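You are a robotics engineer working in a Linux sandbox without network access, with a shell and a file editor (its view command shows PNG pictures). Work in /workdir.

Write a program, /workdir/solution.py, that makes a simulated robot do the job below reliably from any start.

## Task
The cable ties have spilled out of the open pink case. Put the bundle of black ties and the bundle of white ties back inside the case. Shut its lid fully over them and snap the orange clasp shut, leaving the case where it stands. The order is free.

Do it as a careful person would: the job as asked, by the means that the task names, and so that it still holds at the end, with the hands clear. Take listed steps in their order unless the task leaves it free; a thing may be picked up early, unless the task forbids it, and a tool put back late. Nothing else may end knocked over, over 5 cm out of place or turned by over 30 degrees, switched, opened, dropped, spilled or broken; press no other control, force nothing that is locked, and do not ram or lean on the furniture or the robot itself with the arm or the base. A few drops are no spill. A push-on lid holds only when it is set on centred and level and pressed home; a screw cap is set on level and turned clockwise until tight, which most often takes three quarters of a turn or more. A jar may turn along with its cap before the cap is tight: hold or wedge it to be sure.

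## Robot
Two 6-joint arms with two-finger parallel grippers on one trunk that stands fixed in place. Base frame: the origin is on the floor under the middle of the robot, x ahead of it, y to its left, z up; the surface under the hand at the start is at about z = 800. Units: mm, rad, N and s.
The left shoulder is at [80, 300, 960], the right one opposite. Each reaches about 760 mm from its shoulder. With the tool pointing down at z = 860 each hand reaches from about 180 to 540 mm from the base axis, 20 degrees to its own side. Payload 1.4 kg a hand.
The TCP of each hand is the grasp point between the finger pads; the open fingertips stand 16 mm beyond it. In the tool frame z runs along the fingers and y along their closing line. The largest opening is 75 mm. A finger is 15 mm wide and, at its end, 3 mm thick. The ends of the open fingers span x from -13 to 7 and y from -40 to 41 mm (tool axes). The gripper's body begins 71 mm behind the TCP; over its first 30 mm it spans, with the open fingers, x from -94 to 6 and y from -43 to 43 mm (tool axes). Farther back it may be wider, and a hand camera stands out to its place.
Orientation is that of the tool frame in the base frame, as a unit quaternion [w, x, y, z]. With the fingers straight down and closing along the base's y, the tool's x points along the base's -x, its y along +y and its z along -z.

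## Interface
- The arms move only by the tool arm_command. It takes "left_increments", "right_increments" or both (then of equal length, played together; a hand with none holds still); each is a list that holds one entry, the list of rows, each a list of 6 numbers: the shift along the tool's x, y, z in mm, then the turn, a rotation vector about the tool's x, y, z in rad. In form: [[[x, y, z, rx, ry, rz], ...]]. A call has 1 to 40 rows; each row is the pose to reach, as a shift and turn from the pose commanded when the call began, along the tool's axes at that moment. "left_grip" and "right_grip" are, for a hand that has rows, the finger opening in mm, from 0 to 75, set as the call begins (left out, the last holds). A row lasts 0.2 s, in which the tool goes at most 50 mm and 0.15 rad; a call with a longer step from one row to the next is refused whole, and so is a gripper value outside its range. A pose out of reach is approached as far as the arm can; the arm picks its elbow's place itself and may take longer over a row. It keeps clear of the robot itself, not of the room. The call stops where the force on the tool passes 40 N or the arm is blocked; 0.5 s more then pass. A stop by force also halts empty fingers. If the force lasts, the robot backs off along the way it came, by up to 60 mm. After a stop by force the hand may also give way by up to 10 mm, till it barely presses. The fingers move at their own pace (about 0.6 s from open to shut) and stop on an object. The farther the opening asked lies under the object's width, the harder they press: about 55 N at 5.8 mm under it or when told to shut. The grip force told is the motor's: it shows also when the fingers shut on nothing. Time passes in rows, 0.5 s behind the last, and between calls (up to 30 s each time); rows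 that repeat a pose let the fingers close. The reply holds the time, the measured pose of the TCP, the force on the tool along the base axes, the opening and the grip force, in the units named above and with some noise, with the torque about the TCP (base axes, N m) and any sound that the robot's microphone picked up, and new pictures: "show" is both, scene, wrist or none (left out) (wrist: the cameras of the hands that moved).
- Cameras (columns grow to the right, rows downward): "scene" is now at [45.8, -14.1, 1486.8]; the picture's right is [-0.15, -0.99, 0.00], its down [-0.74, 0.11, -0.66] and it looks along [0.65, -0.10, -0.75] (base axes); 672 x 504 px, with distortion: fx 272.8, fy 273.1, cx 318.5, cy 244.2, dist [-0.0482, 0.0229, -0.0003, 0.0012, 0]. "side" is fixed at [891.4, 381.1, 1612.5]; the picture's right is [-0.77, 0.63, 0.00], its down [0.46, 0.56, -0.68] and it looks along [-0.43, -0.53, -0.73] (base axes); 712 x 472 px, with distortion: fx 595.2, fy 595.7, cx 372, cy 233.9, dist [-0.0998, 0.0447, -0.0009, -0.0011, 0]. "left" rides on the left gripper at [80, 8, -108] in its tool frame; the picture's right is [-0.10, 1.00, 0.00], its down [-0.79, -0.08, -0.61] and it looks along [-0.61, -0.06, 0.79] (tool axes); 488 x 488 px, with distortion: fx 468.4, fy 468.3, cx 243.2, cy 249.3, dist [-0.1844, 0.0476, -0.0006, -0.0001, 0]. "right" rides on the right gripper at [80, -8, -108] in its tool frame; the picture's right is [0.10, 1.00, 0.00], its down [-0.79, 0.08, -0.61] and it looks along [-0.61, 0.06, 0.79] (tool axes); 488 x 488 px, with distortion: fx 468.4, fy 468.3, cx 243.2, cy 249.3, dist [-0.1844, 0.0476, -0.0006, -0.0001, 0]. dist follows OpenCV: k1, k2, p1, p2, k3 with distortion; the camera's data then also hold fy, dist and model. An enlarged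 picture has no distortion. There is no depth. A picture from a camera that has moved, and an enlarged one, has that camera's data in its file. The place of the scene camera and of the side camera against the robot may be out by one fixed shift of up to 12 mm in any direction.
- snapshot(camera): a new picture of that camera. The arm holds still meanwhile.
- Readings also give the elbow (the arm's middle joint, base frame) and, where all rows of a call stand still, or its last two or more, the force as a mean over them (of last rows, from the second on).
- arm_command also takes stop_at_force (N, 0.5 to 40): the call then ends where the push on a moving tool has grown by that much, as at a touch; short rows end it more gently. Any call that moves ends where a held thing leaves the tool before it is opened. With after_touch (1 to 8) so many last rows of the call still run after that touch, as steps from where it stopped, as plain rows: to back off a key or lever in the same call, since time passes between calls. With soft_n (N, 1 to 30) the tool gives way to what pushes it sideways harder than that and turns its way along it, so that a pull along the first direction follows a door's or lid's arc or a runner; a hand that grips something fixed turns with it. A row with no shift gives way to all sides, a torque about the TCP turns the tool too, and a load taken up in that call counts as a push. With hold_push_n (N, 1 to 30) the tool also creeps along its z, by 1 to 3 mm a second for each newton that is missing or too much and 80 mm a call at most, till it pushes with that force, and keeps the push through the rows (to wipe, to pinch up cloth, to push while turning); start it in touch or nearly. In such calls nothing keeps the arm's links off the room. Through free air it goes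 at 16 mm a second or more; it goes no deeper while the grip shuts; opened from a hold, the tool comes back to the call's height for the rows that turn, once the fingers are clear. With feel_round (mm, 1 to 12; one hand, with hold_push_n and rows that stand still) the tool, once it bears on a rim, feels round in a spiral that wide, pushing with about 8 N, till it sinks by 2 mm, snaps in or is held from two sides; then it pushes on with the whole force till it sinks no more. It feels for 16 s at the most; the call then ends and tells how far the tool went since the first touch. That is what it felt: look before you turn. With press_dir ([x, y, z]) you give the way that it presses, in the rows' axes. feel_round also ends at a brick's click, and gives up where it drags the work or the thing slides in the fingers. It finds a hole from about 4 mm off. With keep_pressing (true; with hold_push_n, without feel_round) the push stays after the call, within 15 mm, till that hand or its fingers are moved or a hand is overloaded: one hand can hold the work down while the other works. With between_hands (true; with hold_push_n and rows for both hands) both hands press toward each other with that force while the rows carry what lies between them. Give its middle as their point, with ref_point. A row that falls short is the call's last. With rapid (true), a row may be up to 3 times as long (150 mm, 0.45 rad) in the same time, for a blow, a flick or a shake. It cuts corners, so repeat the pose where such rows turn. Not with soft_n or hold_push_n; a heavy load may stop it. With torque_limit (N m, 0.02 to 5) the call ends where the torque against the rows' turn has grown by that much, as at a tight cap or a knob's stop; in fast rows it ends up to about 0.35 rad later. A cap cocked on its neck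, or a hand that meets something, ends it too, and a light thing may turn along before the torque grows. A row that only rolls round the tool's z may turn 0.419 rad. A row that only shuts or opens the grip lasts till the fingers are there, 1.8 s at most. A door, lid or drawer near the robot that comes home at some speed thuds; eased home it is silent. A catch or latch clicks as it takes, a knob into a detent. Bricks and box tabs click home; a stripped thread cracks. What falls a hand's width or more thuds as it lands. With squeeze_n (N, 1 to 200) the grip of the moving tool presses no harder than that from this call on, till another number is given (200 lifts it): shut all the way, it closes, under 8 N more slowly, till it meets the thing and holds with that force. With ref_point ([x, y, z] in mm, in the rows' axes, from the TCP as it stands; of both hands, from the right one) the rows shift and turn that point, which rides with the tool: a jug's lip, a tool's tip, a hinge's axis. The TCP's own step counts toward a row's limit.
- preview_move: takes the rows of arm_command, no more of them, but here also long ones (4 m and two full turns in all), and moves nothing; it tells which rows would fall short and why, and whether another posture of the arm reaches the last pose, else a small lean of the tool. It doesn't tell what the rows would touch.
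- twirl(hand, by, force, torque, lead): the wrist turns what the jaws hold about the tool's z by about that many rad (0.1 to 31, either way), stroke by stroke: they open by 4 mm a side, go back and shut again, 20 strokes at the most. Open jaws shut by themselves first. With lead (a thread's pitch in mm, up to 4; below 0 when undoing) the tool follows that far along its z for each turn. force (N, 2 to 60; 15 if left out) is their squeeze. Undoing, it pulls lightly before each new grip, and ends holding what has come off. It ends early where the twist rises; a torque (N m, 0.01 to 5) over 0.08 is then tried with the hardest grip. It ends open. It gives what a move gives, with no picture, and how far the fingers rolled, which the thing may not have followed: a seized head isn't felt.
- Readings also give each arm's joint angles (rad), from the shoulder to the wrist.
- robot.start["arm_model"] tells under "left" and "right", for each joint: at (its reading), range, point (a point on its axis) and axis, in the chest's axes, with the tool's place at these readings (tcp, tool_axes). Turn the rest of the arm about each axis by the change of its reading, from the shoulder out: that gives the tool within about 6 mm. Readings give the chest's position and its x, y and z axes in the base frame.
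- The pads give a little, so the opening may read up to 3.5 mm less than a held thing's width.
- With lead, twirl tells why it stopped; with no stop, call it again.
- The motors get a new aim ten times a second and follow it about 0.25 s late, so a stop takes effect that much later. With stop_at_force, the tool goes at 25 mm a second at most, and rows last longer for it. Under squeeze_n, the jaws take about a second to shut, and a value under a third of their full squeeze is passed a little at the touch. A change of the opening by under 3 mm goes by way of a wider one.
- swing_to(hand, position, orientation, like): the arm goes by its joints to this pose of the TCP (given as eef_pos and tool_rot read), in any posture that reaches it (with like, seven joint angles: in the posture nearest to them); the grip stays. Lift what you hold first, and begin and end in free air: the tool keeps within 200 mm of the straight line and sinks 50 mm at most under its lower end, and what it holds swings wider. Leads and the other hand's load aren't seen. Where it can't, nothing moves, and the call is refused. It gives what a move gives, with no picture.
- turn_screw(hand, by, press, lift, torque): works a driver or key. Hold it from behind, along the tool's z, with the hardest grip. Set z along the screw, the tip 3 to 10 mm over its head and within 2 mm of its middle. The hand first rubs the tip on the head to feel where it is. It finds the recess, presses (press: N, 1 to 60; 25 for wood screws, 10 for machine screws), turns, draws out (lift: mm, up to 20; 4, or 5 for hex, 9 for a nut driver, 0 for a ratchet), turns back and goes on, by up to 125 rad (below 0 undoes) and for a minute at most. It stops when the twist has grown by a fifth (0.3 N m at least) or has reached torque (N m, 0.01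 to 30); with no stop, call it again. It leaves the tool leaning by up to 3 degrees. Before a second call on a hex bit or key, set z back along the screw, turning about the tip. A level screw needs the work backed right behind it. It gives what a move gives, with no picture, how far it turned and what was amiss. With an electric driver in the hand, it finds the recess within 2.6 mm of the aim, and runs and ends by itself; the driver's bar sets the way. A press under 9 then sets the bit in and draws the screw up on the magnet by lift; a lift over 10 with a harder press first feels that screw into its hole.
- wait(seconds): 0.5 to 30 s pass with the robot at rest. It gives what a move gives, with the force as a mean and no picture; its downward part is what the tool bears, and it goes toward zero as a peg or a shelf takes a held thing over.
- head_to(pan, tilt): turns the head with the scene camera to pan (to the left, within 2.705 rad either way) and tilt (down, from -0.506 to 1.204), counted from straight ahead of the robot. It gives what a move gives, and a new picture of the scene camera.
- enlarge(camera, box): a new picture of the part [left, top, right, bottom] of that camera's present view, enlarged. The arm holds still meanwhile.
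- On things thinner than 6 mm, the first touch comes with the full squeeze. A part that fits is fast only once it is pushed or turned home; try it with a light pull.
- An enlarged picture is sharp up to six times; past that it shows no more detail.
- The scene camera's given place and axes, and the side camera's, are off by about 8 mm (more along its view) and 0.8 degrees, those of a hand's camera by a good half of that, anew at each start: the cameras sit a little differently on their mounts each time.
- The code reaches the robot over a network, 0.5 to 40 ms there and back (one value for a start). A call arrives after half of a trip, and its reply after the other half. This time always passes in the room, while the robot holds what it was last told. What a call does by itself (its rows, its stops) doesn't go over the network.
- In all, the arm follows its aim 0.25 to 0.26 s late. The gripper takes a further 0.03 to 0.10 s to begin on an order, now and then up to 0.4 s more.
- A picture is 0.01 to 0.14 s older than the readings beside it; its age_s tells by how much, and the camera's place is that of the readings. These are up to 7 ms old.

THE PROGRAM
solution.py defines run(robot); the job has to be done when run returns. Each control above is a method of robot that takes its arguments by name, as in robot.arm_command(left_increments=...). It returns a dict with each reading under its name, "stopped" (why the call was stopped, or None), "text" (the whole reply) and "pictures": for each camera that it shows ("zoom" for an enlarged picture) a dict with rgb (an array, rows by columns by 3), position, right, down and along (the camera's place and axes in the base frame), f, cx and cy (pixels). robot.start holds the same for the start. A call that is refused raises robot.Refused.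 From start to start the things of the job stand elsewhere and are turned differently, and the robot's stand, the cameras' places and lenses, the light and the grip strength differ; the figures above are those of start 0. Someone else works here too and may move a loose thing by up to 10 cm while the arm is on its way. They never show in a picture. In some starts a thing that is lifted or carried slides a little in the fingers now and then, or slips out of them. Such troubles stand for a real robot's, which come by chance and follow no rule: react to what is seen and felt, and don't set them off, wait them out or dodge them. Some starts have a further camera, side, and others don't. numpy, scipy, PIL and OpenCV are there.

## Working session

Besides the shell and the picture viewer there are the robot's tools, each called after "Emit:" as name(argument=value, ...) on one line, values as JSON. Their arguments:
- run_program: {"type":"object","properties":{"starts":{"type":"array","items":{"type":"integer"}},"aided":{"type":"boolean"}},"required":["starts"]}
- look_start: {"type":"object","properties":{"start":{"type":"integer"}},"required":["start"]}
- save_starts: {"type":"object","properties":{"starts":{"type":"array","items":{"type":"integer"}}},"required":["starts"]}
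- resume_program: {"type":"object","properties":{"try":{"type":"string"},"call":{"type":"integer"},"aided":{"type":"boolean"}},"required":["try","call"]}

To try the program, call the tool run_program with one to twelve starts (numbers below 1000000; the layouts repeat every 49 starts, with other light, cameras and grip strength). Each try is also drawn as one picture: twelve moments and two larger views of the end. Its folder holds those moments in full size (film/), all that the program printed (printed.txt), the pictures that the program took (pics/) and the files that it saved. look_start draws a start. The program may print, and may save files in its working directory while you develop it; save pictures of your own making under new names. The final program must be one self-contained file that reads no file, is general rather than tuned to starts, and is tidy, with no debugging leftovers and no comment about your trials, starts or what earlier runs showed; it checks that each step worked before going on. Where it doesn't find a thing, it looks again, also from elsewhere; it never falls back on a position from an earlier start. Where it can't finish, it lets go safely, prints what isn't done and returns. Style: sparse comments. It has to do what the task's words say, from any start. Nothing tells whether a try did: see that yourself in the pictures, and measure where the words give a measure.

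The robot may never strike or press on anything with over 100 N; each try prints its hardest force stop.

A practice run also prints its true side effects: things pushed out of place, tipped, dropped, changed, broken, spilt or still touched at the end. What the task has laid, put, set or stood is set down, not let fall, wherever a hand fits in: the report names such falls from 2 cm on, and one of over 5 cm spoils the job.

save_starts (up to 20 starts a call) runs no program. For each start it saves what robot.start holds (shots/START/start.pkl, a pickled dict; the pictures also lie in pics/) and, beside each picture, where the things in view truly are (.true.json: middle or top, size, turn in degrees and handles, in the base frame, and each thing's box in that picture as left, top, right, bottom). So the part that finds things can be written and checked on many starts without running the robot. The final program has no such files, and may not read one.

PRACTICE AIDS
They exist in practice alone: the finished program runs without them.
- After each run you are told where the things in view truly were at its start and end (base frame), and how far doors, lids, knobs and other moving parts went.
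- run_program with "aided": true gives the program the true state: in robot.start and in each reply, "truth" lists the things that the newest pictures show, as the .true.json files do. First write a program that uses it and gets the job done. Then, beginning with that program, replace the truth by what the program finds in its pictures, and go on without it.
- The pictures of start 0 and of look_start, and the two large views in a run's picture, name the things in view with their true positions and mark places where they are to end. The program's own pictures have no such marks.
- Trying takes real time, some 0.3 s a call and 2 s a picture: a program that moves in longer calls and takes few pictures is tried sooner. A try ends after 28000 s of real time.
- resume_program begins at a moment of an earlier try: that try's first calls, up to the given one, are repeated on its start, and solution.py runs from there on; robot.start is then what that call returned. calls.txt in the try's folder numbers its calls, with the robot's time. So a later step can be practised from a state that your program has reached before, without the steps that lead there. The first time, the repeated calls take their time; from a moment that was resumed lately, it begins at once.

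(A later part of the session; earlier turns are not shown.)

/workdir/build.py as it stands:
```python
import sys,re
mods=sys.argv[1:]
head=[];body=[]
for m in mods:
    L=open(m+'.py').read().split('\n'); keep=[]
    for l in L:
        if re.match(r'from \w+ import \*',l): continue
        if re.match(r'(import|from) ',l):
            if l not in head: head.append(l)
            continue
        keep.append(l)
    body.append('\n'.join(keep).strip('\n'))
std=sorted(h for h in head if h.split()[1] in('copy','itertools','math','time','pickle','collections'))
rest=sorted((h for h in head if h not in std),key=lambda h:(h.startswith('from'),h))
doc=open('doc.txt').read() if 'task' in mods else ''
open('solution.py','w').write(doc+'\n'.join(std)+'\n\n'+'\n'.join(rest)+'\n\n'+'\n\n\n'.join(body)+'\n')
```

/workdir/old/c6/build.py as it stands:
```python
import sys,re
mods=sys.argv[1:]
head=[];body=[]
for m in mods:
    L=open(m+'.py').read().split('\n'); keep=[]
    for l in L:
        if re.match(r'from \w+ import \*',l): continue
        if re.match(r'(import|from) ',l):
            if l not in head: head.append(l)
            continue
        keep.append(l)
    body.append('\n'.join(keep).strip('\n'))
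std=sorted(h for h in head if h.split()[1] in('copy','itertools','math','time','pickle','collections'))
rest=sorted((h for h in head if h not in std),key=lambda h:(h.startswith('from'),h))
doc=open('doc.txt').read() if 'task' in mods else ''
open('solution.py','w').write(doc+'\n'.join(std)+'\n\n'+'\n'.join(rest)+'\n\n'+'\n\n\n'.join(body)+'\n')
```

Emit:
run_program(starts=[100,101,102,103,104,105,106,107,108,109,110,111], aided=false)

```text
start 100: the program ran to its end; ended at 235 s after 107 calls; force stops 0; side effects: none; picture: runs/048_start100/film.png
truly, at the start (base frame, mm): black cable tie bundle middle [344.0, -11.0, 806.0], turned -92.0 degrees; pink case middle [613.0, -176.0, 818.0], turned -169.0 degrees; white cable tie bundle middle [518.0, -38.0, 806.0], turned 0.0 degrees; pink case lid middle [627.0, -257.0, 889.0], turned to 110.0 degrees (shut 0.0, open 110.0); orange case clasp middle [502.0, -196.0, 815.0], turned to 70.0 degrees (shut 0.0, open 70.0); wound stator middle [420.0, -379.0, 824.0], turned 178.0 degrees; wound stator middle [464.0, -380.0, 861.0], turned -92.0 degrees; wound stator middle [508.0, -379.0, 898.0], turned 179.0 degrees; wound stator middle [508.0, -380.0, 824.0], turned -89.0 degrees; green pen middle [342.0, 174.0, 804.0], turned -110.0 degrees; wound stator middle [419.0, -471.0, 861.0], turned -88.0 degrees; wound stator middle [552.0, -379.0, 861.0], turned 179.0 degrees; wound stator middle [375.0, -472.0, 824.0], turned 179.0 degrees; wound stator middle [552.0, -381.0, 935.0], turned 180.0 degrees; wound stator middle [463.0, -472.0, 898.0], turned -180.0 degrees; wound stator middle [463.0, -472.0, 824.0], turned 179.0 degrees
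truly, at the end (base frame, mm): black cable tie bundle middle [619.0, -161.0, 810.0], turned -166.0 degrees; pink case middle [620.0, -176.0, 818.0], turned -168.0 degrees; white cable tie bundle middle [623.0, -199.0, 810.0], turned 13.0 degrees; pink case lid middle [620.0, -175.0, 841.0], turned to -0.0 degrees (shut 0.0, open 110.0); orange case clasp middle [519.0, -198.0, 829.0], turned to 0.0 degrees (shut 0.0, open 70.0); wound stator middle [419.0, -471.0, 861.0], turned -88.0 degrees; wound stator middle [422.0, -563.0, 898.0], turned 179.0 degrees; wound stator middle [463.0, -472.0, 898.0], turned -180.0 degrees; wound stator middle [379.0, -564.0, 861.0], turned 179.0 degrees; wound stator middle [375.0, -472.0, 824.0], turned 179.0 degrees; wound stator middle [466.0, -565.0, 935.0], turned 178.0 degrees; wound stator middle [507.0, -471.0, 935.0], turned 179.0 degrees; wound stator middle [335.0, -564.0, 824.0], turned -88.0 degrees; slotted stator middle [372.0, 550.0, 836.0], turned -149.0 degrees; wound stator middle [509.0, -564.0, 972.0], turned 180.0 degrees; wound stator middle [464.0, -380.0, 861.0], turned -92.0 degrees
truly, parts that move: pink case lid turns from 0 (shut) to 110 (open) degrees: 110 at the start, -0 to 110 on the way, -0 at the end; orange case clasp turns from 0 (shut) to 70 (open) degrees: 70 at the start, 0 to 70 on the way, 0 at the end; black-grip vice lever turns from 0 (shut) to 100 (open) degrees: 0 at the start, 0 to 0 on the way, 0 at the end

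start 101: the program ran to its end; ended at 256 s after 108 calls; force stops 0; side effects: none; picture: runs/048_start101/film.png
truly, at the start (base frame, mm): black cable tie bundle middle [388.0, 84.0, 806.0], turned -75.0 degrees; pink case middle [406.0, -106.0, 818.0], turned -25.0 degrees; white cable tie bundle middle [693.0, 112.0, 806.0], turned 30.0 degrees; pink case lid middle [442.0, -31.0, 889.0], turned to 110.0 degrees (shut 0.0, open 110.0); orange case clasp middle [508.0, -153.0, 815.0], turned to 70.0 degrees (shut 0.0, open 70.0); wound stator middle [370.0, -379.0, 824.0], turned 178.0 degrees; wound stator middle [414.0, -380.0, 861.0], turned -92.0 degrees; green pen middle [292.0, 331.0, 804.0], turned -110.0 degrees; tally book middle [544.0, 297.0, 804.0], turned -172.0 degrees; wound stator middle [458.0, -379.0, 898.0], turned 179.0 degrees; wound stator middle [458.0, -380.0, 824.0], turned -89.0 degrees; wound stator middle [325.0, -472.0, 824.0], turned 179.0 degrees; wound stator middle [369.0, -471.0, 861.0], turned -88.0 degrees; wound stator middle [413.0, -472.0, 898.0], turned -180.0 degrees; wound stator middle [413.0, -472.0, 824.0], turned 179.0 degrees; wound stator middle [502.0, -379.0, 861.0], turned 179.0 degrees
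truly, at the end (base frame, mm): black cable tie bundle middle [413.0, -96.0, 810.0], turned -29.0 degrees; pink case middle [405.0, -107.0, 818.0], turned -25.0 degrees; white cable tie bundle middle [397.0, -131.0, 810.0], turned -26.0 degrees; pink case lid middle [406.0, -108.0, 841.0], turned to -0.0 degrees (shut 0.0, open 110.0); orange case clasp middle [500.0, -150.0, 829.0], turned to 0.0 degrees (shut 0.0, open 70.0); wound stator middle [413.0, -472.0, 898.0], turned -180.0 degrees; wound stator middle [369.0, -471.0, 861.0], turned -88.0 degrees; wound stator middle [457.0, -471.0, 935.0], turned 179.0 degrees; wound stator middle [372.0, -563.0, 898.0], turned 179.0 degrees; wound stator middle [416.0, -565.0, 935.0], turned 178.0 degrees; wound stator middle [325.0, -472.0, 824.0], turned 179.0 degrees; wound stator middle [329.0, -564.0, 861.0], turned 179.0 degrees; wound stator middle [459.0, -564.0, 972.0], turned 180.0 degrees; wound stator middle [414.0, -380.0, 861.0], turned -92.0 degrees; wound stator middle [501.0, -471.0, 972.0], turned 179.0 degrees; wound stator middle [458.0, -379.0, 898.0], turned 179.0 degrees
truly, parts that move: pink case lid turns from 0 (shut) to 110 (open) degrees: 110 at the start, -0 to 110 on the way, -0 at the end; orange case clasp turns from 0 (shut) to 70 (open) degrees: 70 at the start, 0 to 70 on the way, 0 at the end; black-grip vice lever turns from 0 (shut) to 100 (open) degrees: 0 at the start, 0 to 0 on the way, 0 at the end

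start 102: the program ran to its end; ended at 272 s after 128 calls; force stops 0; side effects: none; picture: runs/048_start102/film.png
truly, at the start (base frame, mm): black cable tie bundle middle [414.0, 81.0, 806.0], turned 67.0 degrees; pink case middle [576.0, -12.0, 818.0], turned 169.0 degrees; white cable tie bundle middle [574.0, 127.0, 806.0], turned -38.0 degrees; pink case lid middle [560.0, -93.0, 889.0], turned to 110.0 degrees (shut 0.0, open 110.0); orange case clasp middle [466.0, 9.0, 815.0], turned to 70.0 degrees (shut 0.0, open 70.0); green pen middle [342.0, 317.0, 804.0], turned -110.0 degrees; wound stator middle [420.0, -379.0, 824.0], turned 178.0 degrees; wound stator middle [464.0, -380.0, 861.0], turned -92.0 degrees; wound stator middle [508.0, -379.0, 898.0], turned 179.0 degrees; wound stator middle [508.0, -380.0, 824.0], turned -89.0 degrees; wound stator middle [419.0, -471.0, 861.0], turned -88.0 degrees; wound stator middle [552.0, -379.0, 861.0], turned 179.0 degrees; wound stator middle [552.0, -381.0, 935.0], turned 180.0 degrees; wound stator middle [375.0, -472.0, 824.0], turned 179.0 degrees; wound stator middle [463.0, -472.0, 898.0], turned -180.0 degrees; wound stator middle [463.0, -472.0, 824.0], turned 179.0 degrees
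truly, at the end (base frame, mm): black cable tie bundle middle [592.0, 10.0, 810.0], turned -11.0 degrees; pink case middle [586.0, -12.0, 818.0], turned 169.0 degrees; white cable tie bundle middle [580.0, -39.0, 810.0], turned -12.0 degrees; pink case lid middle [585.0, -11.0, 841.0], turned to -0.0 degrees (shut 0.0, open 110.0); orange case clasp middle [484.0, 7.0, 829.0], turned to 0.0 degrees (shut 0.0, open 70.0); wound stator middle [419.0, -471.0, 861.0], turned -88.0 degrees; wound stator middle [463.0, -472.0, 898.0], turned -180.0 degrees; wound stator middle [422.0, -563.0, 898.0], turned 179.0 degrees; wound stator middle [375.0, -472.0, 824.0], turned 179.0 degrees; wound stator middle [379.0, -564.0, 861.0], turned 179.0 degrees; wound stator middle [466.0, -565.0, 935.0], turned 178.0 degrees; slotted stator middle [372.0, 550.0, 836.0], turned -149.0 degrees; wound stator middle [507.0, -471.0, 935.0], turned 179.0 degrees; wound stator middle [335.0, -564.0, 824.0], turned -88.0 degrees; wound stator middle [464.0, -380.0, 861.0], turned -92.0 degrees; wound stator middle [420.0, -379.0, 824.0], turned 178.0 degrees
truly, parts that move: pink case lid turns from 0 (shut) to 110 (open) degrees: 110 at the start, -0 to 110 on the way, -0 at the end; orange case clasp turns from 0 (shut) to 70 (open) degrees: 70 at the start, 0 to 70 on the way, 0 at the end; black-grip vice lever turns from 0 (shut) to 100 (open) degrees: 0 at the start, 0 to 0 on the way, 0 at the end; black-grip vice jaw slides from -14 (shut) to 2 (open) mm: -0 at the start, -0 to -0 on the way, -0 at the end

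start 103: the program ran to its end; ended at 311 s after 128 calls; force stops 0; side effects: white cable tie bundle was let fall 2 cm into its place; picture: runs/048_start103/film.png
truly, at the start (base frame, mm): black cable tie bundle middle [423.0, 109.0, 806.0], turned 158.0 degrees; pink case middle [590.0, -187.0, 818.0], turned -114.0 degrees; white cable tie bundle middle [687.0, 56.0, 806.0], turned 178.0 degrees; pink case lid middle [665.0, -221.0, 889.0], turned to 110.0 degrees (shut 0.0, open 110.0); orange case clasp middle [544.0, -290.0, 815.0], turned to 70.0 degrees (shut 0.0, open 70.0); green pen middle [380.0, 242.0, 804.0], turned -110.0 degrees; wound stator middle [420.0, -379.0, 824.0], turned 178.0 degrees; wound stator middle [464.0, -380.0, 861.0], turned -92.0 degrees; wound stator middle [508.0, -379.0, 898.0], turned 179.0 degrees; wound stator middle [508.0, -380.0, 824.0], turned -89.0 degrees; wound stator middle [552.0, -379.0, 861.0], turned 179.0 degrees; wound stator middle [419.0, -471.0, 861.0], turned -88.0 degrees; wound stator middle [552.0, -381.0, 935.0], turned 180.0 degrees; wound stator middle [375.0, -472.0, 824.0], turned 179.0 degrees; wound stator middle [463.0, -472.0, 898.0], turned -180.0 degrees; wound stator middle [463.0, -472.0, 824.0], turned 179.0 degrees
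truly, at the end (base frame, mm): black cable tie bundle middle [583.0, -168.0, 810.0], turned -119.0 degrees; pink case middle [598.0, -176.0, 818.0], turned -112.0 degrees; white cable tie bundle middle [630.0, -185.0, 810.0], turned 67.0 degrees; pink case lid middle [597.0, -176.0, 841.0], turned to -0.0 degrees (shut 0.0, open 110.0); orange case clasp middle [559.0, -272.0, 829.0], turned to 0.0 degrees (shut 0.0, open 70.0); wound stator middle [419.0, -471.0, 861.0], turned -88.0 degrees; wound stator middle [422.0, -563.0, 898.0], turned 179.0 degrees; wound stator middle [463.0, -472.0, 898.0], turned -180.0 degrees; wound stator middle [379.0, -564.0, 861.0], turned 179.0 degrees; wound stator middle [375.0, -472.0, 824.0], turned 179.0 degrees; wound stator middle [466.0, -565.0, 935.0], turned 178.0 degrees; wound stator middle [507.0, -471.0, 935.0], turned 179.0 degrees; slotted stator middle [372.0, 550.0, 836.0], turned -149.0 degrees; wound stator middle [335.0, -564.0, 824.0], turned -88.0 degrees; wound stator middle [509.0, -564.0, 972.0], turned 180.0 degrees; wound stator middle [464.0, -380.0, 861.0], turned -92.0 degrees
truly, parts that move: pink case lid turns from 0 (shut) to 110 (open) degrees: 110 at the start, -0 to 110 on the way, -0 at the end; orange case clasp turns from 0 (shut) to 70 (open) degrees: 70 at the start, 0 to 70 on the way, 0 at the end; black-grip vice lever turns from 0 (shut) to 100 (open) degrees: 0 at the start, 0 to 0 on the way, 0 at the end

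start 104: the program ran to its end; ended at 247 s after 108 calls; force stops 0; side effects: none; picture: runs/048_start104/film.png
truly, at the start (base frame, mm): black cable tie bundle middle [263.0, -50.0, 806.0], turned 90.0 degrees; pink case middle [468.0, -166.0, 818.0], turned 78.0 degrees; white cable tie bundle middle [620.0, 9.0, 806.0], turned -19.0 degrees; pink case lid middle [387.0, -148.0, 889.0], turned to 110.0 degrees (shut 0.0, open 110.0); orange case clasp middle [492.0, -56.0, 815.0], turned to 70.0 degrees (shut 0.0, open 70.0); wound stator middle [502.0, -329.0, 861.0], turned 179.0 degrees; wound stator middle [458.0, -329.0, 898.0], turned 179.0 degrees; wound stator middle [458.0, -330.0, 824.0], turned -89.0 degrees; wound stator middle [546.0, -329.0, 898.0], turned -88.0 degrees; wound stator middle [502.0, -331.0, 935.0], turned 180.0 degrees; wound stator middle [414.0, -330.0, 861.0], turned -92.0 degrees; wound stator middle [546.0, -329.0, 824.0], turned -90.0 degrees; wound stator middle [590.0, -329.0, 861.0], turned -179.0 degrees; green pen middle [292.0, 183.0, 804.0], turned -110.0 degrees; wound stator middle [590.0, -330.0, 935.0], turned -179.0 degrees; wound stator middle [370.0, -329.0, 824.0], turned 178.0 degrees
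truly, at the end (base frame, mm): black cable tie bundle middle [453.0, -165.0, 810.0], turned -99.0 degrees; pink case middle [469.0, -167.0, 818.0], turned 77.0 degrees; white cable tie bundle middle [493.0, -176.0, 810.0], turned -100.0 degrees; pink case lid middle [469.0, -166.0, 841.0], turned to -0.0 degrees (shut 0.0, open 110.0); orange case clasp middle [492.0, -65.0, 829.0], turned to 0.0 degrees (shut 0.0, open 70.0); wound stator middle [372.0, -513.0, 898.0], turned 179.0 degrees; wound stator middle [416.0, -515.0, 935.0], turned 178.0 degrees; wound stator middle [413.0, -422.0, 898.0], turned -180.0 degrees; wound stator middle [329.0, -514.0, 861.0], turned 179.0 degrees; wound stator middle [459.0, -514.0, 972.0], turned 180.0 degrees; wound stator middle [369.0, -421.0, 861.0], turned -88.0 degrees; wound stator middle [457.0, -421.0, 935.0], turned 179.0 degrees; wound stator middle [325.0, -422.0, 824.0], turned 179.0 degrees; wound stator middle [285.0, -514.0, 824.0], turned -88.0 degrees; wound stator middle [402.0, -606.0, 935.0], turned -90.0 degrees; wound stator middle [358.0, -606.0, 898.0], turned 180.0 degrees
truly, parts that move: pink case lid turns from 0 (shut) to 110 (open) degrees: 110 at the start, -0 to 110 on the way, -0 at the end; orange case clasp turns from 0 (shut) to 70 (open) degrees: 70 at the start, 0 to 70 on the way, 0 at the end; black-grip vice lever turns from 0 (shut) to 100 (open) degrees: 0 at the start, 0 to 0 on the way, 0 at the end; black-grip vice jaw slides from -14 (shut) to 2 (open) mm: -0 at the start, -0 to -0 on the way, -0 at the end

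start 105: the program ran to its end; ended at 248 s after 109 calls; force stops 0; side effects: none; picture: runs/048_start105/film.png
truly, at the start (base frame, mm): black cable tie bundle middle [366.0, 132.0, 806.0], turned 10.0 degrees; pink case middle [510.0, -26.0, 818.0], turned 173.0 degrees; white cable tie bundle middle [723.0, 48.0, 806.0], turned 153.0 degrees; pink case lid middle [499.0, -108.0, 889.0], turned to 110.0 degrees (shut 0.0, open 110.0); orange case clasp middle [398.0, -13.0, 815.0], turned to 70.0 degrees (shut 0.0, open 70.0); wound stator middle [375.0, -322.0, 824.0], turned 179.0 degrees; green pen middle [342.0, 292.0, 804.0], turned -110.0 degrees; wound stator middle [419.0, -321.0, 861.0], turned -88.0 degrees; wound stator middle [335.0, -414.0, 824.0], turned -88.0 degrees; wound stator middle [379.0, -414.0, 861.0], turned 179.0 degrees; wound stator middle [420.0, -229.0, 824.0], turned 178.0 degrees; wound stator middle [463.0, -322.0, 898.0], turned -180.0 degrees; wound stator middle [422.0, -413.0, 898.0], turned 179.0 degrees; wound stator middle [463.0, -322.0, 824.0], turned 179.0 degrees; wound stator middle [422.0, -413.0, 824.0], turned -89.0 degrees; wound stator middle [464.0, -230.0, 861.0], turned -92.0 degrees
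truly, at the end (base frame, mm): black cable tie bundle middle [512.0, -47.0, 810.0], turned -7.0 degrees; pink case middle [514.0, -25.0, 818.0], turned 173.0 degrees; white cable tie bundle middle [518.0, -5.0, 810.0], turned 176.0 degrees; pink case lid middle [513.0, -25.0, 841.0], turned to -0.0 degrees (shut 0.0, open 110.0); orange case clasp middle [411.0, -13.0, 829.0], turned to 0.0 degrees (shut 0.0, open 70.0); wound stator middle [408.0, -506.0, 898.0], turned 180.0 degrees; wound stator middle [422.0, -413.0, 898.0], turned 179.0 degrees; wound stator middle [379.0, -414.0, 861.0], turned 179.0 degrees; wound stator middle [364.0, -505.0, 861.0], turned -179.0 degrees; wound stator middle [452.0, -506.0, 935.0], turned -90.0 degrees; wound stator middle [466.0, -415.0, 935.0], turned 178.0 degrees; wound stator middle [335.0, -414.0, 824.0], turned -88.0 degrees; wound stator middle [320.0, -507.0, 824.0], turned 179.0 degrees; wound stator middle [496.0, -507.0, 972.0], turned -90.0 degrees; wound stator middle [509.0, -414.0, 972.0], turned 180.0 degrees; wound stator middle [419.0, -321.0, 861.0], turned -88.0 degrees
truly, parts that move: pink case lid turns from 0 (shut) to 110 (open) degrees: 110 at the start, -0 to 110 on the way, -0 at the end; orange case clasp turns from 0 (shut) to 70 (open) degrees: 70 at the start, 0 to 70 on the way, 0 at the end; black-grip vice lever turns from 0 (shut) to 100 (open) degrees: 0 at the start, 0 to 0 on the way, 0 at the end

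start 106: the program ran to its end; ended at 341 s after 144 calls; force stops 0; side effects: none; picture: runs/048_start106/film.png
truly, at the start (base frame, mm): black cable tie bundle middle [302.0, 59.0, 806.0], turned 74.0 degrees; pink case middle [509.0, -42.0, 818.0], turned -154.0 degrees; white cable tie bundle middle [532.0, 119.0, 806.0], turned 3.0 degrees; pink case lid middle [545.0, -116.0, 889.0], turned to 110.0 degrees (shut 0.0, open 110.0); orange case clasp middle [408.0, -92.0, 815.0], turned to 70.0 degrees (shut 0.0, open 70.0); wound stator middle [420.0, -329.0, 824.0], turned 178.0 degrees; wound stator middle [464.0, -330.0, 861.0], turned -92.0 degrees; wound stator middle [508.0, -329.0, 898.0], turned 179.0 degrees; wound stator middle [419.0, -421.0, 861.0], turned -88.0 degrees; wound stator middle [508.0, -330.0, 824.0], turned -89.0 degrees; green pen middle [291.0, 292.0, 804.0], turned -110.0 degrees; wound stator middle [375.0, -422.0, 824.0], turned 179.0 degrees; wound stator middle [463.0, -422.0, 898.0], turned -180.0 degrees; wound stator middle [463.0, -422.0, 824.0], turned 179.0 degrees; wound stator middle [552.0, -329.0, 861.0], turned 179.0 degrees; wound stator middle [552.0, -331.0, 935.0], turned 180.0 degrees
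truly, at the end (base frame, mm): black cable tie bundle middle [519.0, -64.0, 810.0], turned 27.0 degrees; pink case middle [510.0, -42.0, 818.0], turned -153.0 degrees; white cable tie bundle middle [498.0, -27.0, 810.0], turned 25.0 degrees; pink case lid middle [509.0, -42.0, 841.0], turned to -0.0 degrees (shut 0.0, open 110.0); orange case clasp middle [417.0, -88.0, 829.0], turned to 0.1 degrees (shut 0.0, open 70.0); wound stator middle [422.0, -513.0, 898.0], turned 179.0 degrees; wound stator middle [379.0, -514.0, 861.0], turned 179.0 degrees; wound stator middle [466.0, -515.0, 935.0], turned 178.0 degrees; wound stator middle [419.0, -421.0, 861.0], turned -88.0 degrees; wound stator middle [463.0, -422.0, 898.0], turned -180.0 degrees; wound stator middle [335.0, -514.0, 824.0], turned -88.0 degrees; wound stator middle [375.0, -422.0, 824.0], turned 179.0 degrees; wound stator middle [507.0, -421.0, 935.0], turned 179.0 degrees; wound stator middle [509.0, -514.0, 972.0], turned 180.0 degrees; wound stator middle [408.0, -606.0, 898.0], turned 180.0 degrees; wound stator middle [364.0, -605.0, 861.0], turned -179.0 degrees
truly, parts that move: pink case lid turns from 0 (shut) to 110 (open) degrees: 110 at the start, -0 to 110 on the way, -0 at the end; orange case clasp turns from 0 (shut) to 70 (open) degrees: 70 at the start, 0 to 70 on the way, 0.1 at the end; black-grip vice lever turns from 0 (shut) to 100 (open) degrees: 0 at the start, 0 to 0 on the way, 0 at the end
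Stopped: the clasp is not shut over the lid. Not done: shutting the clasp.

start 107: the program ran to its end; ended at 317 s after 140 calls; force stops 0; side effects: none; picture: runs/048_start107/film.png
truly, at the start (base frame, mm): black cable tie bundle middle [462.0, 54.0, 806.0], turned -125.0 degrees; pink case middle [625.0, -76.0, 818.0], turned -117.0 degrees; white cable tie bundle middle [585.0, 124.0, 806.0], turned -86.0 degrees; pink case lid middle [698.0, -115.0, 889.0], turned to 110.0 degrees (shut 0.0, open 110.0); orange case clasp middle [574.0, -176.0, 815.0], turned to 70.0 degrees (shut 0.0, open 70.0); wound stator middle [420.0, -329.0, 824.0], turned 178.0 degrees; wound stator middle [464.0, -330.0, 861.0], turned -92.0 degrees; wound stator middle [508.0, -329.0, 898.0], turned 179.0 degrees; green pen middle [342.0, 356.0, 804.0], turned -110.0 degrees; wound stator middle [419.0, -421.0, 861.0], turned -88.0 degrees; wound stator middle [508.0, -330.0, 824.0], turned -89.0 degrees; wound stator middle [375.0, -422.0, 824.0], turned 179.0 degrees; wound stator middle [463.0, -422.0, 898.0], turned -180.0 degrees; wound stator middle [463.0, -422.0, 824.0], turned 179.0 degrees; wound stator middle [552.0, -329.0, 861.0], turned 179.0 degrees; wound stator middle [552.0, -331.0, 935.0], turned 180.0 degrees
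truly, at the end (base frame, mm): black cable tie bundle middle [657.0, -77.0, 810.0], turned -118.0 degrees; pink case middle [637.0, -61.0, 818.0], turned -114.0 degrees; white cable tie bundle middle [622.0, -56.0, 810.0], turned -112.0 degrees; pink case lid middle [636.0, -61.0, 841.0], turned to -0.0 degrees (shut 0.0, open 110.0); orange case clasp middle [594.0, -156.0, 829.0], turned to 0.0 degrees (shut 0.0, open 70.0); wound stator middle [422.0, -513.0, 898.0], turned 179.0 degrees; wound stator middle [379.0, -514.0, 861.0], turned 179.0 degrees; wound stator middle [466.0, -515.0, 935.0], turned 178.0 degrees; wound stator middle [419.0, -421.0, 861.0], turned -88.0 degrees; wound stator middle [463.0, -422.0, 898.0], turned -180.0 degrees; wound stator middle [335.0, -514.0, 824.0], turned -88.0 degrees; wound stator middle [375.0, -422.0, 824.0], turned 179.0 degrees; wound stator middle [509.0, -514.0, 972.0], turned 180.0 degrees; wound stator middle [507.0, -421.0, 935.0], turned 179.0 degrees; wound stator middle [408.0, -606.0, 898.0], turned 180.0 degrees; green pen middle [342.0, 356.0, 804.0], turned -110.0 degrees
truly, parts that move: pink case lid turns from 0 (shut) to 110 (open) degrees: 110 at the start, -0 to 110 on the way, -0 at the end; orange case clasp turns from 0 (shut) to 70 (open) degrees: 70 at the start, 0 to 70 on the way, 0 at the end; black-grip vice lever turns from 0 (shut) to 100 (open) degrees: 0 at the start, 0 to 0 on the way, 0 at the end; black-grip vice jaw slides from -14 (shut) to 2 (open) mm: -0 at the start, -0 to -0 on the way, -0 at the end

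start 108: the program ran to its end; ended at 504 s after 200 calls; force stops 0; side effects: tie case was pushed out of place; picture: runs/048_start108/film.png
truly, at the start (base frame, mm): black cable tie bundle middle [365.0, 11.0, 806.0], turned -138.0 degrees; pink case middle [713.0, -153.0, 818.0], turned 168.0 degrees; white cable tie bundle middle [617.0, -15.0, 806.0], turned 34.0 degrees; pink case lid middle [695.0, -234.0, 889.0], turned to 110.0 degrees (shut 0.0, open 110.0); orange case clasp middle [603.0, -129.0, 815.0], turned to 70.0 degrees (shut 0.0, open 70.0); wound stator middle [470.0, -379.0, 824.0], turned 178.0 degrees; green pen middle [392.0, 188.0, 804.0], turned -110.0 degrees; wound stator middle [514.0, -380.0, 861.0], turned -92.0 degrees; wound stator middle [558.0, -379.0, 898.0], turned 179.0 degrees; wound stator middle [425.0, -472.0, 824.0], turned 179.0 degrees; wound stator middle [558.0, -380.0, 824.0], turned -89.0 degrees; wound stator middle [469.0, -471.0, 861.0], turned -88.0 degrees; wound stator middle [513.0, -472.0, 898.0], turned -180.0 degrees; wound stator middle [513.0, -472.0, 824.0], turned 179.0 degrees; wound stator middle [602.0, -379.0, 861.0], turned 179.0 degrees; wound stator middle [602.0, -381.0, 935.0], turned 180.0 degrees
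truly, at the end (base frame, mm): black cable tie bundle middle [776.0, -153.0, 810.0], turned 173.0 degrees; pink case middle [774.0, -173.0, 818.0], turned 174.0 degrees; white cable tie bundle middle [767.0, -191.0, 810.0], turned -6.0 degrees; pink case lid middle [773.0, -173.0, 841.0], turned to -0.0 degrees (shut 0.0, open 110.0); orange case clasp middle [670.0, -163.0, 829.0], turned to 0.0 degrees (shut 0.0, open 70.0); wound stator middle [469.0, -471.0, 861.0], turned -88.0 degrees; wound stator middle [425.0, -472.0, 824.0], turned 179.0 degrees; wound stator middle [429.0, -564.0, 861.0], turned 179.0 degrees; wound stator middle [472.0, -563.0, 898.0], turned 179.0 degrees; wound stator middle [513.0, -472.0, 898.0], turned -180.0 degrees; wound stator middle [385.0, -564.0, 824.0], turned -88.0 degrees; slotted stator middle [422.0, 550.0, 836.0], turned -149.0 degrees; wound stator middle [516.0, -565.0, 935.0], turned 178.0 degrees; wound stator middle [470.0, -379.0, 824.0], turned 178.0 degrees; wound stator middle [557.0, -471.0, 935.0], turned 179.0 degrees; wound stator middle [514.0, -380.0, 861.0], turned -92.0 degrees
truly, parts that move: pink case lid turns from 0 (shut) to 110 (open) degrees: 110 at the start, -0 to 110 on the way, -0 at the end; orange case clasp turns from 0 (shut) to 70 (open) degrees: 70 at the start, 0 to 70 on the way, 0 at the end; black-grip vice lever turns from 0 (shut) to 100 (open) degrees: 0 at the start, 0 to 0 on the way, 0 at the end

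start 109: the program ran to its end; ended at 246 s after 107 calls; force stops 0; side effects: none; picture: runs/048_start109/film.png
truly, at the start (base frame, mm): black cable tie bundle middle [394.0, 136.0, 806.0], turned 37.0 degrees; pink case middle [449.0, -87.0, 818.0], turned -157.0 degrees; white cable tie bundle middle [636.0, 41.0, 806.0], turned -77.0 degrees; pink case lid middle [481.0, -163.0, 889.0], turned to 110.0 degrees (shut 0.0, open 110.0); orange case clasp middle [346.0, -131.0, 815.0], turned to 70.0 degrees (shut 0.0, open 70.0); wound stator middle [420.0, -329.0, 824.0], turned 178.0 degrees; wound stator middle [464.0, -330.0, 861.0], turned -92.0 degrees; green pen middle [342.0, 337.0, 804.0], turned -110.0 degrees; wound stator middle [508.0, -329.0, 898.0], turned 179.0 degrees; wound stator middle [419.0, -421.0, 861.0], turned -88.0 degrees; wound stator middle [508.0, -330.0, 824.0], turned -89.0 degrees; wound stator middle [375.0, -422.0, 824.0], turned 179.0 degrees; wound stator middle [463.0, -422.0, 898.0], turned -180.0 degrees; wound stator middle [463.0, -422.0, 824.0], turned 179.0 degrees; wound stator middle [552.0, -329.0, 861.0], turned 179.0 degrees; wound stator middle [507.0, -423.0, 861.0], turned 178.0 degrees
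truly, at the end (base frame, mm): black cable tie bundle middle [433.0, -75.0, 810.0], turned 21.0 degrees; pink case middle [450.0, -86.0, 818.0], turned -157.0 degrees; white cable tie bundle middle [461.0, -109.0, 810.0], turned 22.0 degrees; pink case lid middle [449.0, -85.0, 841.0], turned to -0.0 degrees (shut 0.0, open 110.0); orange case clasp middle [354.0, -126.0, 829.0], turned to 0.0 degrees (shut 0.0, open 70.0); wound stator middle [422.0, -513.0, 898.0], turned 179.0 degrees; wound stator middle [379.0, -514.0, 861.0], turned 179.0 degrees; wound stator middle [466.0, -515.0, 935.0], turned 178.0 degrees; wound stator middle [419.0, -421.0, 861.0], turned -88.0 degrees; wound stator middle [463.0, -422.0, 898.0], turned -180.0 degrees; wound stator middle [335.0, -514.0, 824.0], turned -88.0 degrees; wound stator middle [375.0, -422.0, 824.0], turned 179.0 degrees; wound stator middle [509.0, -514.0, 972.0], turned 180.0 degrees; wound stator middle [507.0, -421.0, 935.0], turned 179.0 degrees; wound stator middle [408.0, -606.0, 898.0], turned 180.0 degrees; wound stator middle [364.0, -605.0, 861.0], turned -179.0 degrees
truly, parts that move: pink case lid turns from 0 (shut) to 110 (open) degrees: 110 at the start, -0 to 110 on the way, -0 at the end; orange case clasp turns from 0 (shut) to 70 (open) degrees: 70 at the start, 0 to 70 on the way, 0 at the end; black-grip vice lever turns from 0 (shut) to 100 (open) degrees: 0 at the start, 0 to 0 on the way, 0 at the end

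start 110: the program ran to its end; ended at 372 s after 154 calls; force stops 0; side effects: none; picture: runs/048_start110/film.png
truly, at the start (base frame, mm): black cable tie bundle middle [309.0, -65.0, 806.0], turned 68.0 degrees; pink case middle [513.0, -144.0, 818.0], turned 104.0 degrees; white cable tie bundle middle [514.0, 13.0, 806.0], turned 0.0 degrees; pink case lid middle [433.0, -163.0, 889.0], turned to 110.0 degrees (shut 0.0, open 110.0); orange case clasp middle [485.0, -35.0, 815.0], turned to 70.0 degrees (shut 0.0, open 70.0); wound stator middle [420.0, -329.0, 824.0], turned 178.0 degrees; wound stator middle [375.0, -422.0, 824.0], turned 179.0 degrees; green pen middle [342.0, 172.0, 804.0], turned -110.0 degrees; wound stator middle [464.0, -330.0, 861.0], turned -92.0 degrees; wound stator middle [419.0, -421.0, 861.0], turned -88.0 degrees; wound stator middle [463.0, -422.0, 898.0], turned -180.0 degrees; wound stator middle [508.0, -329.0, 898.0], turned 179.0 degrees; wound stator middle [463.0, -422.0, 824.0], turned 179.0 degrees; wound stator middle [508.0, -330.0, 824.0], turned -89.0 degrees; wound stator middle [335.0, -514.0, 824.0], turned -88.0 degrees; wound stator middle [379.0, -514.0, 861.0], turned 179.0 degrees
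truly, at the end (base frame, mm): black cable tie bundle middle [536.0, -148.0, 810.0], turned 100.0 degrees; pink case middle [514.0, -146.0, 818.0], turned 103.0 degrees; white cable tie bundle middle [497.0, -146.0, 810.0], turned -83.0 degrees; pink case lid middle [514.0, -145.0, 841.0], turned to -0.0 degrees (shut 0.0, open 110.0); orange case clasp middle [491.0, -44.0, 829.0], turned to 0.7 degrees (shut 0.0, open 70.0); wound stator middle [422.0, -513.0, 898.0], turned 179.0 degrees; wound stator middle [379.0, -514.0, 861.0], turned 179.0 degrees; wound stator middle [466.0, -515.0, 935.0], turned 178.0 degrees; wound stator middle [419.0, -421.0, 861.0], turned -88.0 degrees; wound stator middle [463.0, -422.0, 898.0], turned -180.0 degrees; wound stator middle [335.0, -514.0, 824.0], turned -88.0 degrees; wound stator middle [375.0, -422.0, 824.0], turned 179.0 degrees; wound stator middle [509.0, -514.0, 972.0], turned 180.0 degrees; wound stator middle [507.0, -421.0, 935.0], turned 179.0 degrees; wound stator middle [408.0, -606.0, 898.0], turned 180.0 degrees; wound stator middle [364.0, -605.0, 861.0], turned -179.0 degrees
truly, parts that move: pink case lid turns from 0 (shut) to 110 (open) degrees: 110 at the start, -0 to 110 on the way, -0 at the end; orange case clasp turns from 0 (shut) to 70 (open) degrees: 70 at the start, 0.6 to 70 on the way, 0.7 at the end; black-grip vice lever turns from 0 (shut) to 100 (open) degrees: 0 at the start, 0 to 0 on the way, 0 at the end
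Stopped: the clasp is not shut over the lid. Not done: shutting the clasp.

start 111: the program ran to its end; ended at 289 s after 123 calls; force stops 0; side effects: none; picture: runs/048_start111/film.png
truly, at the start (base frame, mm): black cable tie bundle middle [417.0, 90.0, 806.0], turned -143.0 degrees; pink case middle [586.0, -164.0, 818.0], turned 51.0 degrees; white cable tie bundle middle [716.0, 82.0, 806.0], turned 74.0 degrees; pink case lid middle [523.0, -111.0, 889.0], turned to 110.0 degrees (shut 0.0, open 110.0); orange case clasp middle [657.0, -77.0, 815.0], turned to 70.0 degrees (shut 0.0, open 70.0); wound stator middle [420.0, -329.0, 824.0], turned 178.0 degrees; wound stator middle [464.0, -330.0, 861.0], turned -92.0 degrees; green pen middle [375.0, 292.0, 804.0], turned -110.0 degrees; wound stator middle [508.0, -329.0, 898.0], turned 179.0 degrees; wound stator middle [419.0, -421.0, 861.0], turned -88.0 degrees; wound stator middle [508.0, -330.0, 824.0], turned -89.0 degrees; wound stator middle [375.0, -422.0, 824.0], turned 179.0 degrees; wound stator middle [463.0, -422.0, 898.0], turned -180.0 degrees; wound stator middle [463.0, -422.0, 824.0], turned 179.0 degrees; wound stator middle [552.0, -329.0, 861.0], turned 179.0 degrees; wound stator middle [507.0, -423.0, 861.0], turned 178.0 degrees
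truly, at the end (base frame, mm): black cable tie bundle middle [601.0, -180.0, 810.0], turned -135.0 degrees; pink case middle [587.0, -165.0, 818.0], turned 50.0 degrees; white cable tie bundle middle [568.0, -159.0, 810.0], turned 46.0 degrees; pink case lid middle [588.0, -164.0, 841.0], turned to -0.0 degrees (shut 0.0, open 110.0); orange case clasp middle [653.0, -85.0, 829.0], turned to 0.0 degrees (shut 0.0, open 70.0); wound stator middle [422.0, -513.0, 898.0], turned 179.0 degrees; wound stator middle [379.0, -514.0, 861.0], turned 179.0 degrees; wound stator middle [419.0, -421.0, 861.0], turned -88.0 degrees; wound stator middle [466.0, -515.0, 935.0], turned 178.0 degrees; wound stator middle [463.0, -422.0, 898.0], turned -180.0 degrees; wound stator middle [375.0, -422.0, 824.0], turned 179.0 degrees; wound stator middle [335.0, -514.0, 824.0], turned -88.0 degrees; wound stator middle [507.0, -421.0, 935.0], turned 179.0 degrees; wound stator middle [509.0, -514.0, 972.0], turned 180.0 degrees; wound stator middle [408.0, -606.0, 898.0], turned 180.0 degrees; wound stator middle [364.0, -605.0, 861.0], turned -179.0 degrees
truly, parts that move: pink case lid turns from 0 (shut) to 110 (open) degrees: 110 at the start, -0 to 110 on the way, -0 at the end; orange case clasp turns from 0 (shut) to 70 (open) degrees: 70 at the start, 0 to 70 on the way, 0 at the end; black-grip vice lever turns from 0 (shut) to 100 (open) degrees: 0 at the start, 0 to 0 on the way, 0 at the end; black-grip vice jaw slides from -14 (shut) to 2 (open) mm: -0 at the start, -0 to -0 on the way, -0 at the end
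```

View /workdir/runs/048_start108/film.png

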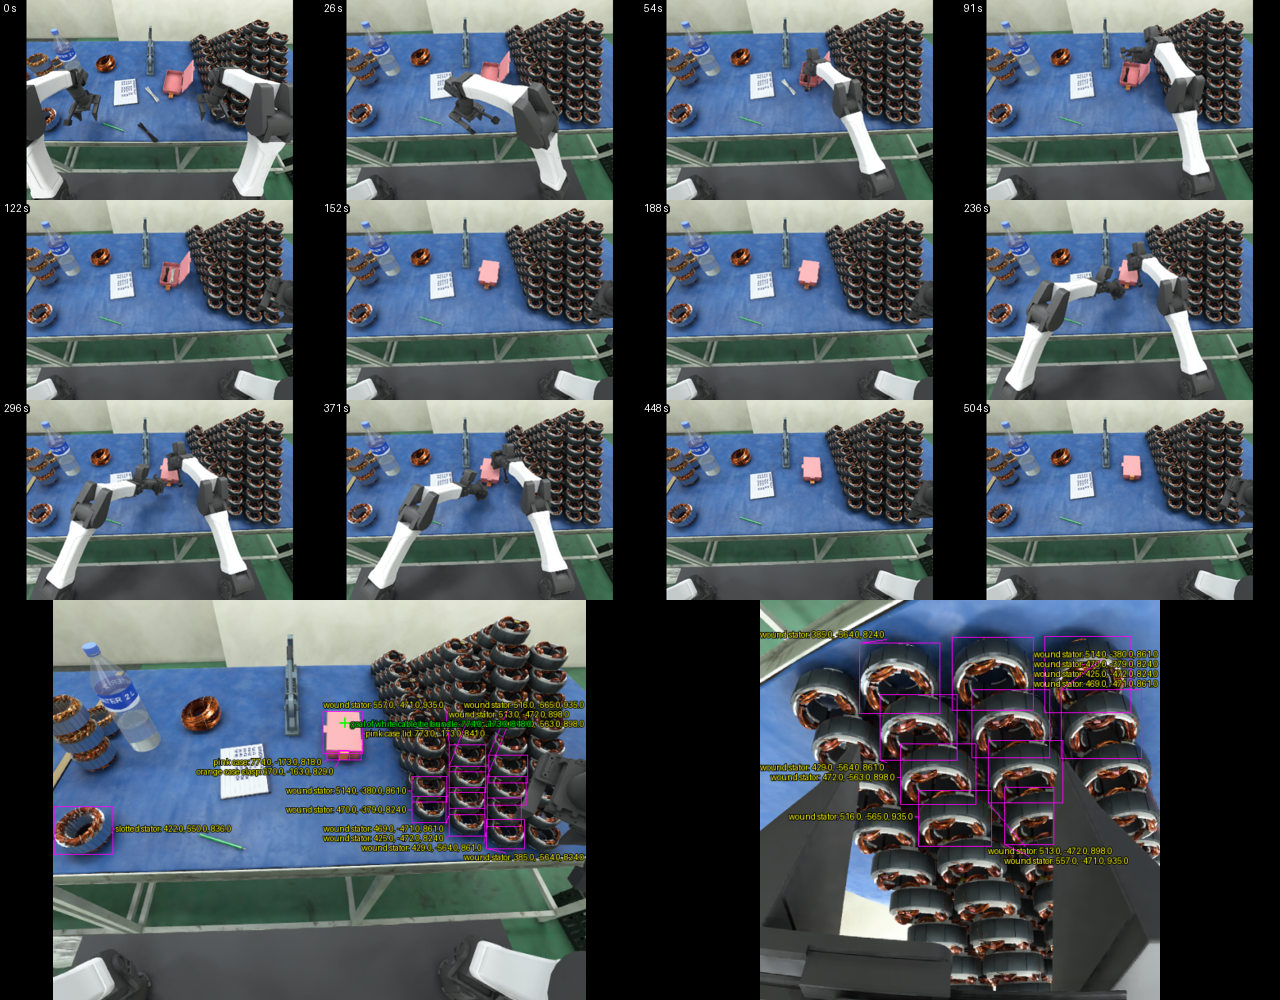

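```bash
cd /workdir && python3 build.py kin vision arm world plan task spy2 exp10 && ls runs/048_start106/pics | tail -24 | tr '\n' ' '
```

```text
125_left.json 125_left.png 130_scene.json 130_scene.png 131_zoom.json 131_zoom.png 143_right.json 143_right.png 147_scene.json 147_scene.png 148_zoom.json 148_zoom.png 159_right.json 159_right.png 164_scene.json 164_scene.png 165_zoom.json 165_zoom.png 173_left.json 173_left.png 178_scene.json 178_scene.png 179_zoom.json 179_zoom.png 
```

Emit:
run_program(starts=[106,108,110], aided=true)

```text
start 106: the program ran to its end; ended at 366 s after 158 calls; force stops 0; side effects: none; picture: runs/049_start106/film.png
truly, at the start (base frame, mm): black cable tie bundle middle [302.0, 59.0, 806.0], turned 74.0 degrees; pink case middle [509.0, -42.0, 818.0], turned -154.0 degrees; white cable tie bundle middle [532.0, 119.0, 806.0], turned 3.0 degrees; pink case lid middle [545.0, -116.0, 889.0], turned to 110.0 degrees (shut 0.0, open 110.0); orange case clasp middle [408.0, -92.0, 815.0], turned to 70.0 degrees (shut 0.0, open 70.0); wound stator middle [420.0, -329.0, 824.0], turned 178.0 degrees; wound stator middle [464.0, -330.0, 861.0], turned -92.0 degrees; wound stator middle [508.0, -329.0, 898.0], turned 179.0 degrees; wound stator middle [419.0, -421.0, 861.0], turned -88.0 degrees; wound stator middle [508.0, -330.0, 824.0], turned -89.0 degrees; green pen middle [291.0, 292.0, 804.0], turned -110.0 degrees; wound stator middle [375.0, -422.0, 824.0], turned 179.0 degrees; wound stator middle [463.0, -422.0, 898.0], turned -180.0 degrees; wound stator middle [463.0, -422.0, 824.0], turned 179.0 degrees; wound stator middle [552.0, -329.0, 861.0], turned 179.0 degrees; wound stator middle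 [552.0, -331.0, 935.0], turned 180.0 degrees
truly, at the end (base frame, mm): black cable tie bundle middle [519.0, -61.0, 810.0], turned 25.0 degrees; pink case middle [510.0, -42.0, 818.0], turned -153.0 degrees; white cable tie bundle middle [500.0, -29.0, 810.0], turned 26.0 degrees; pink case lid middle [509.0, -42.0, 841.0], turned to -0.0 degrees (shut 0.0, open 110.0); orange case clasp middle [417.0, -89.0, 829.0], turned to 0.1 degrees (shut 0.0, open 70.0); wound stator middle [422.0, -513.0, 898.0], turned 179.0 degrees; wound stator middle [379.0, -514.0, 861.0], turned 179.0 degrees; wound stator middle [466.0, -515.0, 935.0], turned 178.0 degrees; wound stator middle [419.0, -421.0, 861.0], turned -88.0 degrees; wound stator middle [463.0, -422.0, 898.0], turned -180.0 degrees; wound stator middle [375.0, -422.0, 824.0], turned 179.0 degrees; wound stator middle [335.0, -514.0, 824.0], turned -88.0 degrees; wound stator middle [507.0, -421.0, 935.0], turned 179.0 degrees; wound stator middle [509.0, -514.0, 972.0], turned 180.0 degrees; wound stator middle [408.0, -606.0, 898.0], turned 180.0 degrees; wound stator middle [364.0, -605.0, 861.0], turned -179.0 degrees
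truly, parts that move: pink case lid turns from 0 (shut) to 110 (open) degrees: 110 at the start, -0 to 110 on the way, -0 at the end; orange case clasp turns from 0 (shut) to 70 (open) degrees: 70 at the start, 0 to 70 on the way, 0.1 at the end; black-grip vice lever turns from 0 (shut) to 100 (open) degrees: 0 at the start, 0 to 0 on the way, 0 at the end
Stopped: the clasp is not shut over the lid. Not done: shutting the clasp.

start 108: the program ran to its end; ended at 283 s after 113 calls; force stops 0; side effects: none; picture: runs/049_start108/film.png
truly, at the start (base frame, mm): black cable tie bundle middle [365.0, 11.0, 806.0], turned -138.0 degrees; pink case middle [713.0, -153.0, 818.0], turned 168.0 degrees; white cable tie bundle middle [617.0, -15.0, 806.0], turned 34.0 degrees; pink case lid middle [695.0, -234.0, 889.0], turned to 110.0 degrees (shut 0.0, open 110.0); orange case clasp middle [603.0, -129.0, 815.0], turned to 70.0 degrees (shut 0.0, open 70.0); wound stator middle [470.0, -379.0, 824.0], turned 178.0 degrees; green pen middle [392.0, 188.0, 804.0], turned -110.0 degrees; wound stator middle [514.0, -380.0, 861.0], turned -92.0 degrees; wound stator middle [558.0, -379.0, 898.0], turned 179.0 degrees; wound stator middle [425.0, -472.0, 824.0], turned 179.0 degrees; wound stator middle [558.0, -380.0, 824.0], turned -89.0 degrees; wound stator middle [469.0, -471.0, 861.0], turned -88.0 degrees; wound stator middle [513.0, -472.0, 898.0], turned -180.0 degrees; wound stator middle [513.0, -472.0, 824.0], turned 179.0 degrees; wound stator middle [602.0, -379.0, 861.0], turned 179.0 degrees; wound stator middle [602.0, -381.0, 935.0], turned 180.0 degrees
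truly, at the end (base frame, mm): black cable tie bundle middle [727.0, -134.0, 810.0], turned 170.0 degrees; pink case middle [724.0, -154.0, 818.0], turned 168.0 degrees; white cable tie bundle middle [719.0, -173.0, 810.0], turned -12.0 degrees; pink case lid middle [723.0, -153.0, 841.0], turned to -0.0 degrees (shut 0.0, open 110.0); orange case clasp middle [622.0, -133.0, 829.0], turned to 0.0 degrees (shut 0.0, open 70.0); wound stator middle [469.0, -471.0, 861.0], turned -88.0 degrees; wound stator middle [425.0, -472.0, 824.0], turned 179.0 degrees; wound stator middle [429.0, -564.0, 861.0], turned 179.0 degrees; wound stator middle [472.0, -563.0, 898.0], turned 179.0 degrees; wound stator middle [385.0, -564.0, 824.0], turned -88.0 degrees; wound stator middle [513.0, -472.0, 898.0], turned -180.0 degrees; slotted stator middle [422.0, 550.0, 836.0], turned -149.0 degrees; wound stator middle [516.0, -565.0, 935.0], turned 178.0 degrees; wound stator middle [470.0, -379.0, 824.0], turned 178.0 degrees; wound stator middle [557.0, -471.0, 935.0], turned 179.0 degrees; wound stator middle [514.0, -380.0, 861.0], turned -92.0 degrees
truly, parts that move: pink case lid turns from 0 (shut) to 110 (open) degrees: 110 at the start, -0 to 110 on the way, -0 at the end; orange case clasp turns from 0 (shut) to 70 (open) degrees: 70 at the start, 0 to 70 on the way, 0 at the end; black-grip vice lever turns from 0 (shut) to 100 (open) degrees: 0 at the start, 0 to 0 on the way, 0 at the end

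start 110: the program ran to its end; ended at 261 s after 116 calls; force stops 0; side effects: none; picture: runs/049_start110/film.png
truly, at the start (base frame, mm): black cable tie bundle middle [309.0, -65.0, 806.0], turned 68.0 degrees; pink case middle [513.0, -144.0, 818.0], turned 104.0 degrees; white cable tie bundle middle [514.0, 13.0, 806.0], turned 0.0 degrees; pink case lid middle [433.0, -163.0, 889.0], turned to 110.0 degrees (shut 0.0, open 110.0); orange case clasp middle [485.0, -35.0, 815.0], turned to 70.0 degrees (shut 0.0, open 70.0); wound stator middle [420.0, -329.0, 824.0], turned 178.0 degrees; wound stator middle [375.0, -422.0, 824.0], turned 179.0 degrees; green pen middle [342.0, 172.0, 804.0], turned -110.0 degrees; wound stator middle [464.0, -330.0, 861.0], turned -92.0 degrees; wound stator middle [419.0, -421.0, 861.0], turned -88.0 degrees; wound stator middle [463.0, -422.0, 898.0], turned -180.0 degrees; wound stator middle [508.0, -329.0, 898.0], turned 179.0 degrees; wound stator middle [463.0, -422.0, 824.0], turned 179.0 degrees; wound stator middle [508.0, -330.0, 824.0], turned -89.0 degrees; wound stator middle [335.0, -514.0, 824.0], turned -88.0 degrees; wound stator middle [379.0, -514.0, 861.0], turned 179.0 degrees
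truly, at the end (base frame, mm): black cable tie bundle middle [499.0, -148.0, 810.0], turned -79.0 degrees; pink case middle [514.0, -146.0, 818.0], turned 103.0 degrees; white cable tie bundle middle [540.0, -149.0, 810.0], turned 105.0 degrees; pink case lid middle [515.0, -145.0, 841.0], turned to -0.0 degrees (shut 0.0, open 110.0); orange case clasp middle [490.0, -45.0, 829.0], turned to 0.0 degrees (shut 0.0, open 70.0); wound stator middle [422.0, -513.0, 898.0], turned 179.0 degrees; wound stator middle [379.0, -514.0, 861.0], turned 179.0 degrees; wound stator middle [466.0, -515.0, 935.0], turned 178.0 degrees; wound stator middle [419.0, -421.0, 861.0], turned -88.0 degrees; wound stator middle [463.0, -422.0, 898.0], turned -180.0 degrees; wound stator middle [335.0, -514.0, 824.0], turned -88.0 degrees; wound stator middle [375.0, -422.0, 824.0], turned 179.0 degrees; wound stator middle [509.0, -514.0, 972.0], turned 180.0 degrees; wound stator middle [507.0, -421.0, 935.0], turned 179.0 degrees; wound stator middle [408.0, -606.0, 898.0], turned 180.0 degrees; wound stator middle [364.0, -605.0, 861.0], turned -179.0 degrees
truly, parts that move: pink case lid turns from 0 (shut) to 110 (open) degrees: 110 at the start, -0 to 110 on the way, -0 at the end; orange case clasp turns from 0 (shut) to 70 (open) degrees: 70 at the start, 0 to 70 on the way, 0 at the end; black-grip vice lever turns from 0 (shut) to 100 (open) degrees: 0 at the start, 0 to 0 on the way, 0 at the end
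```

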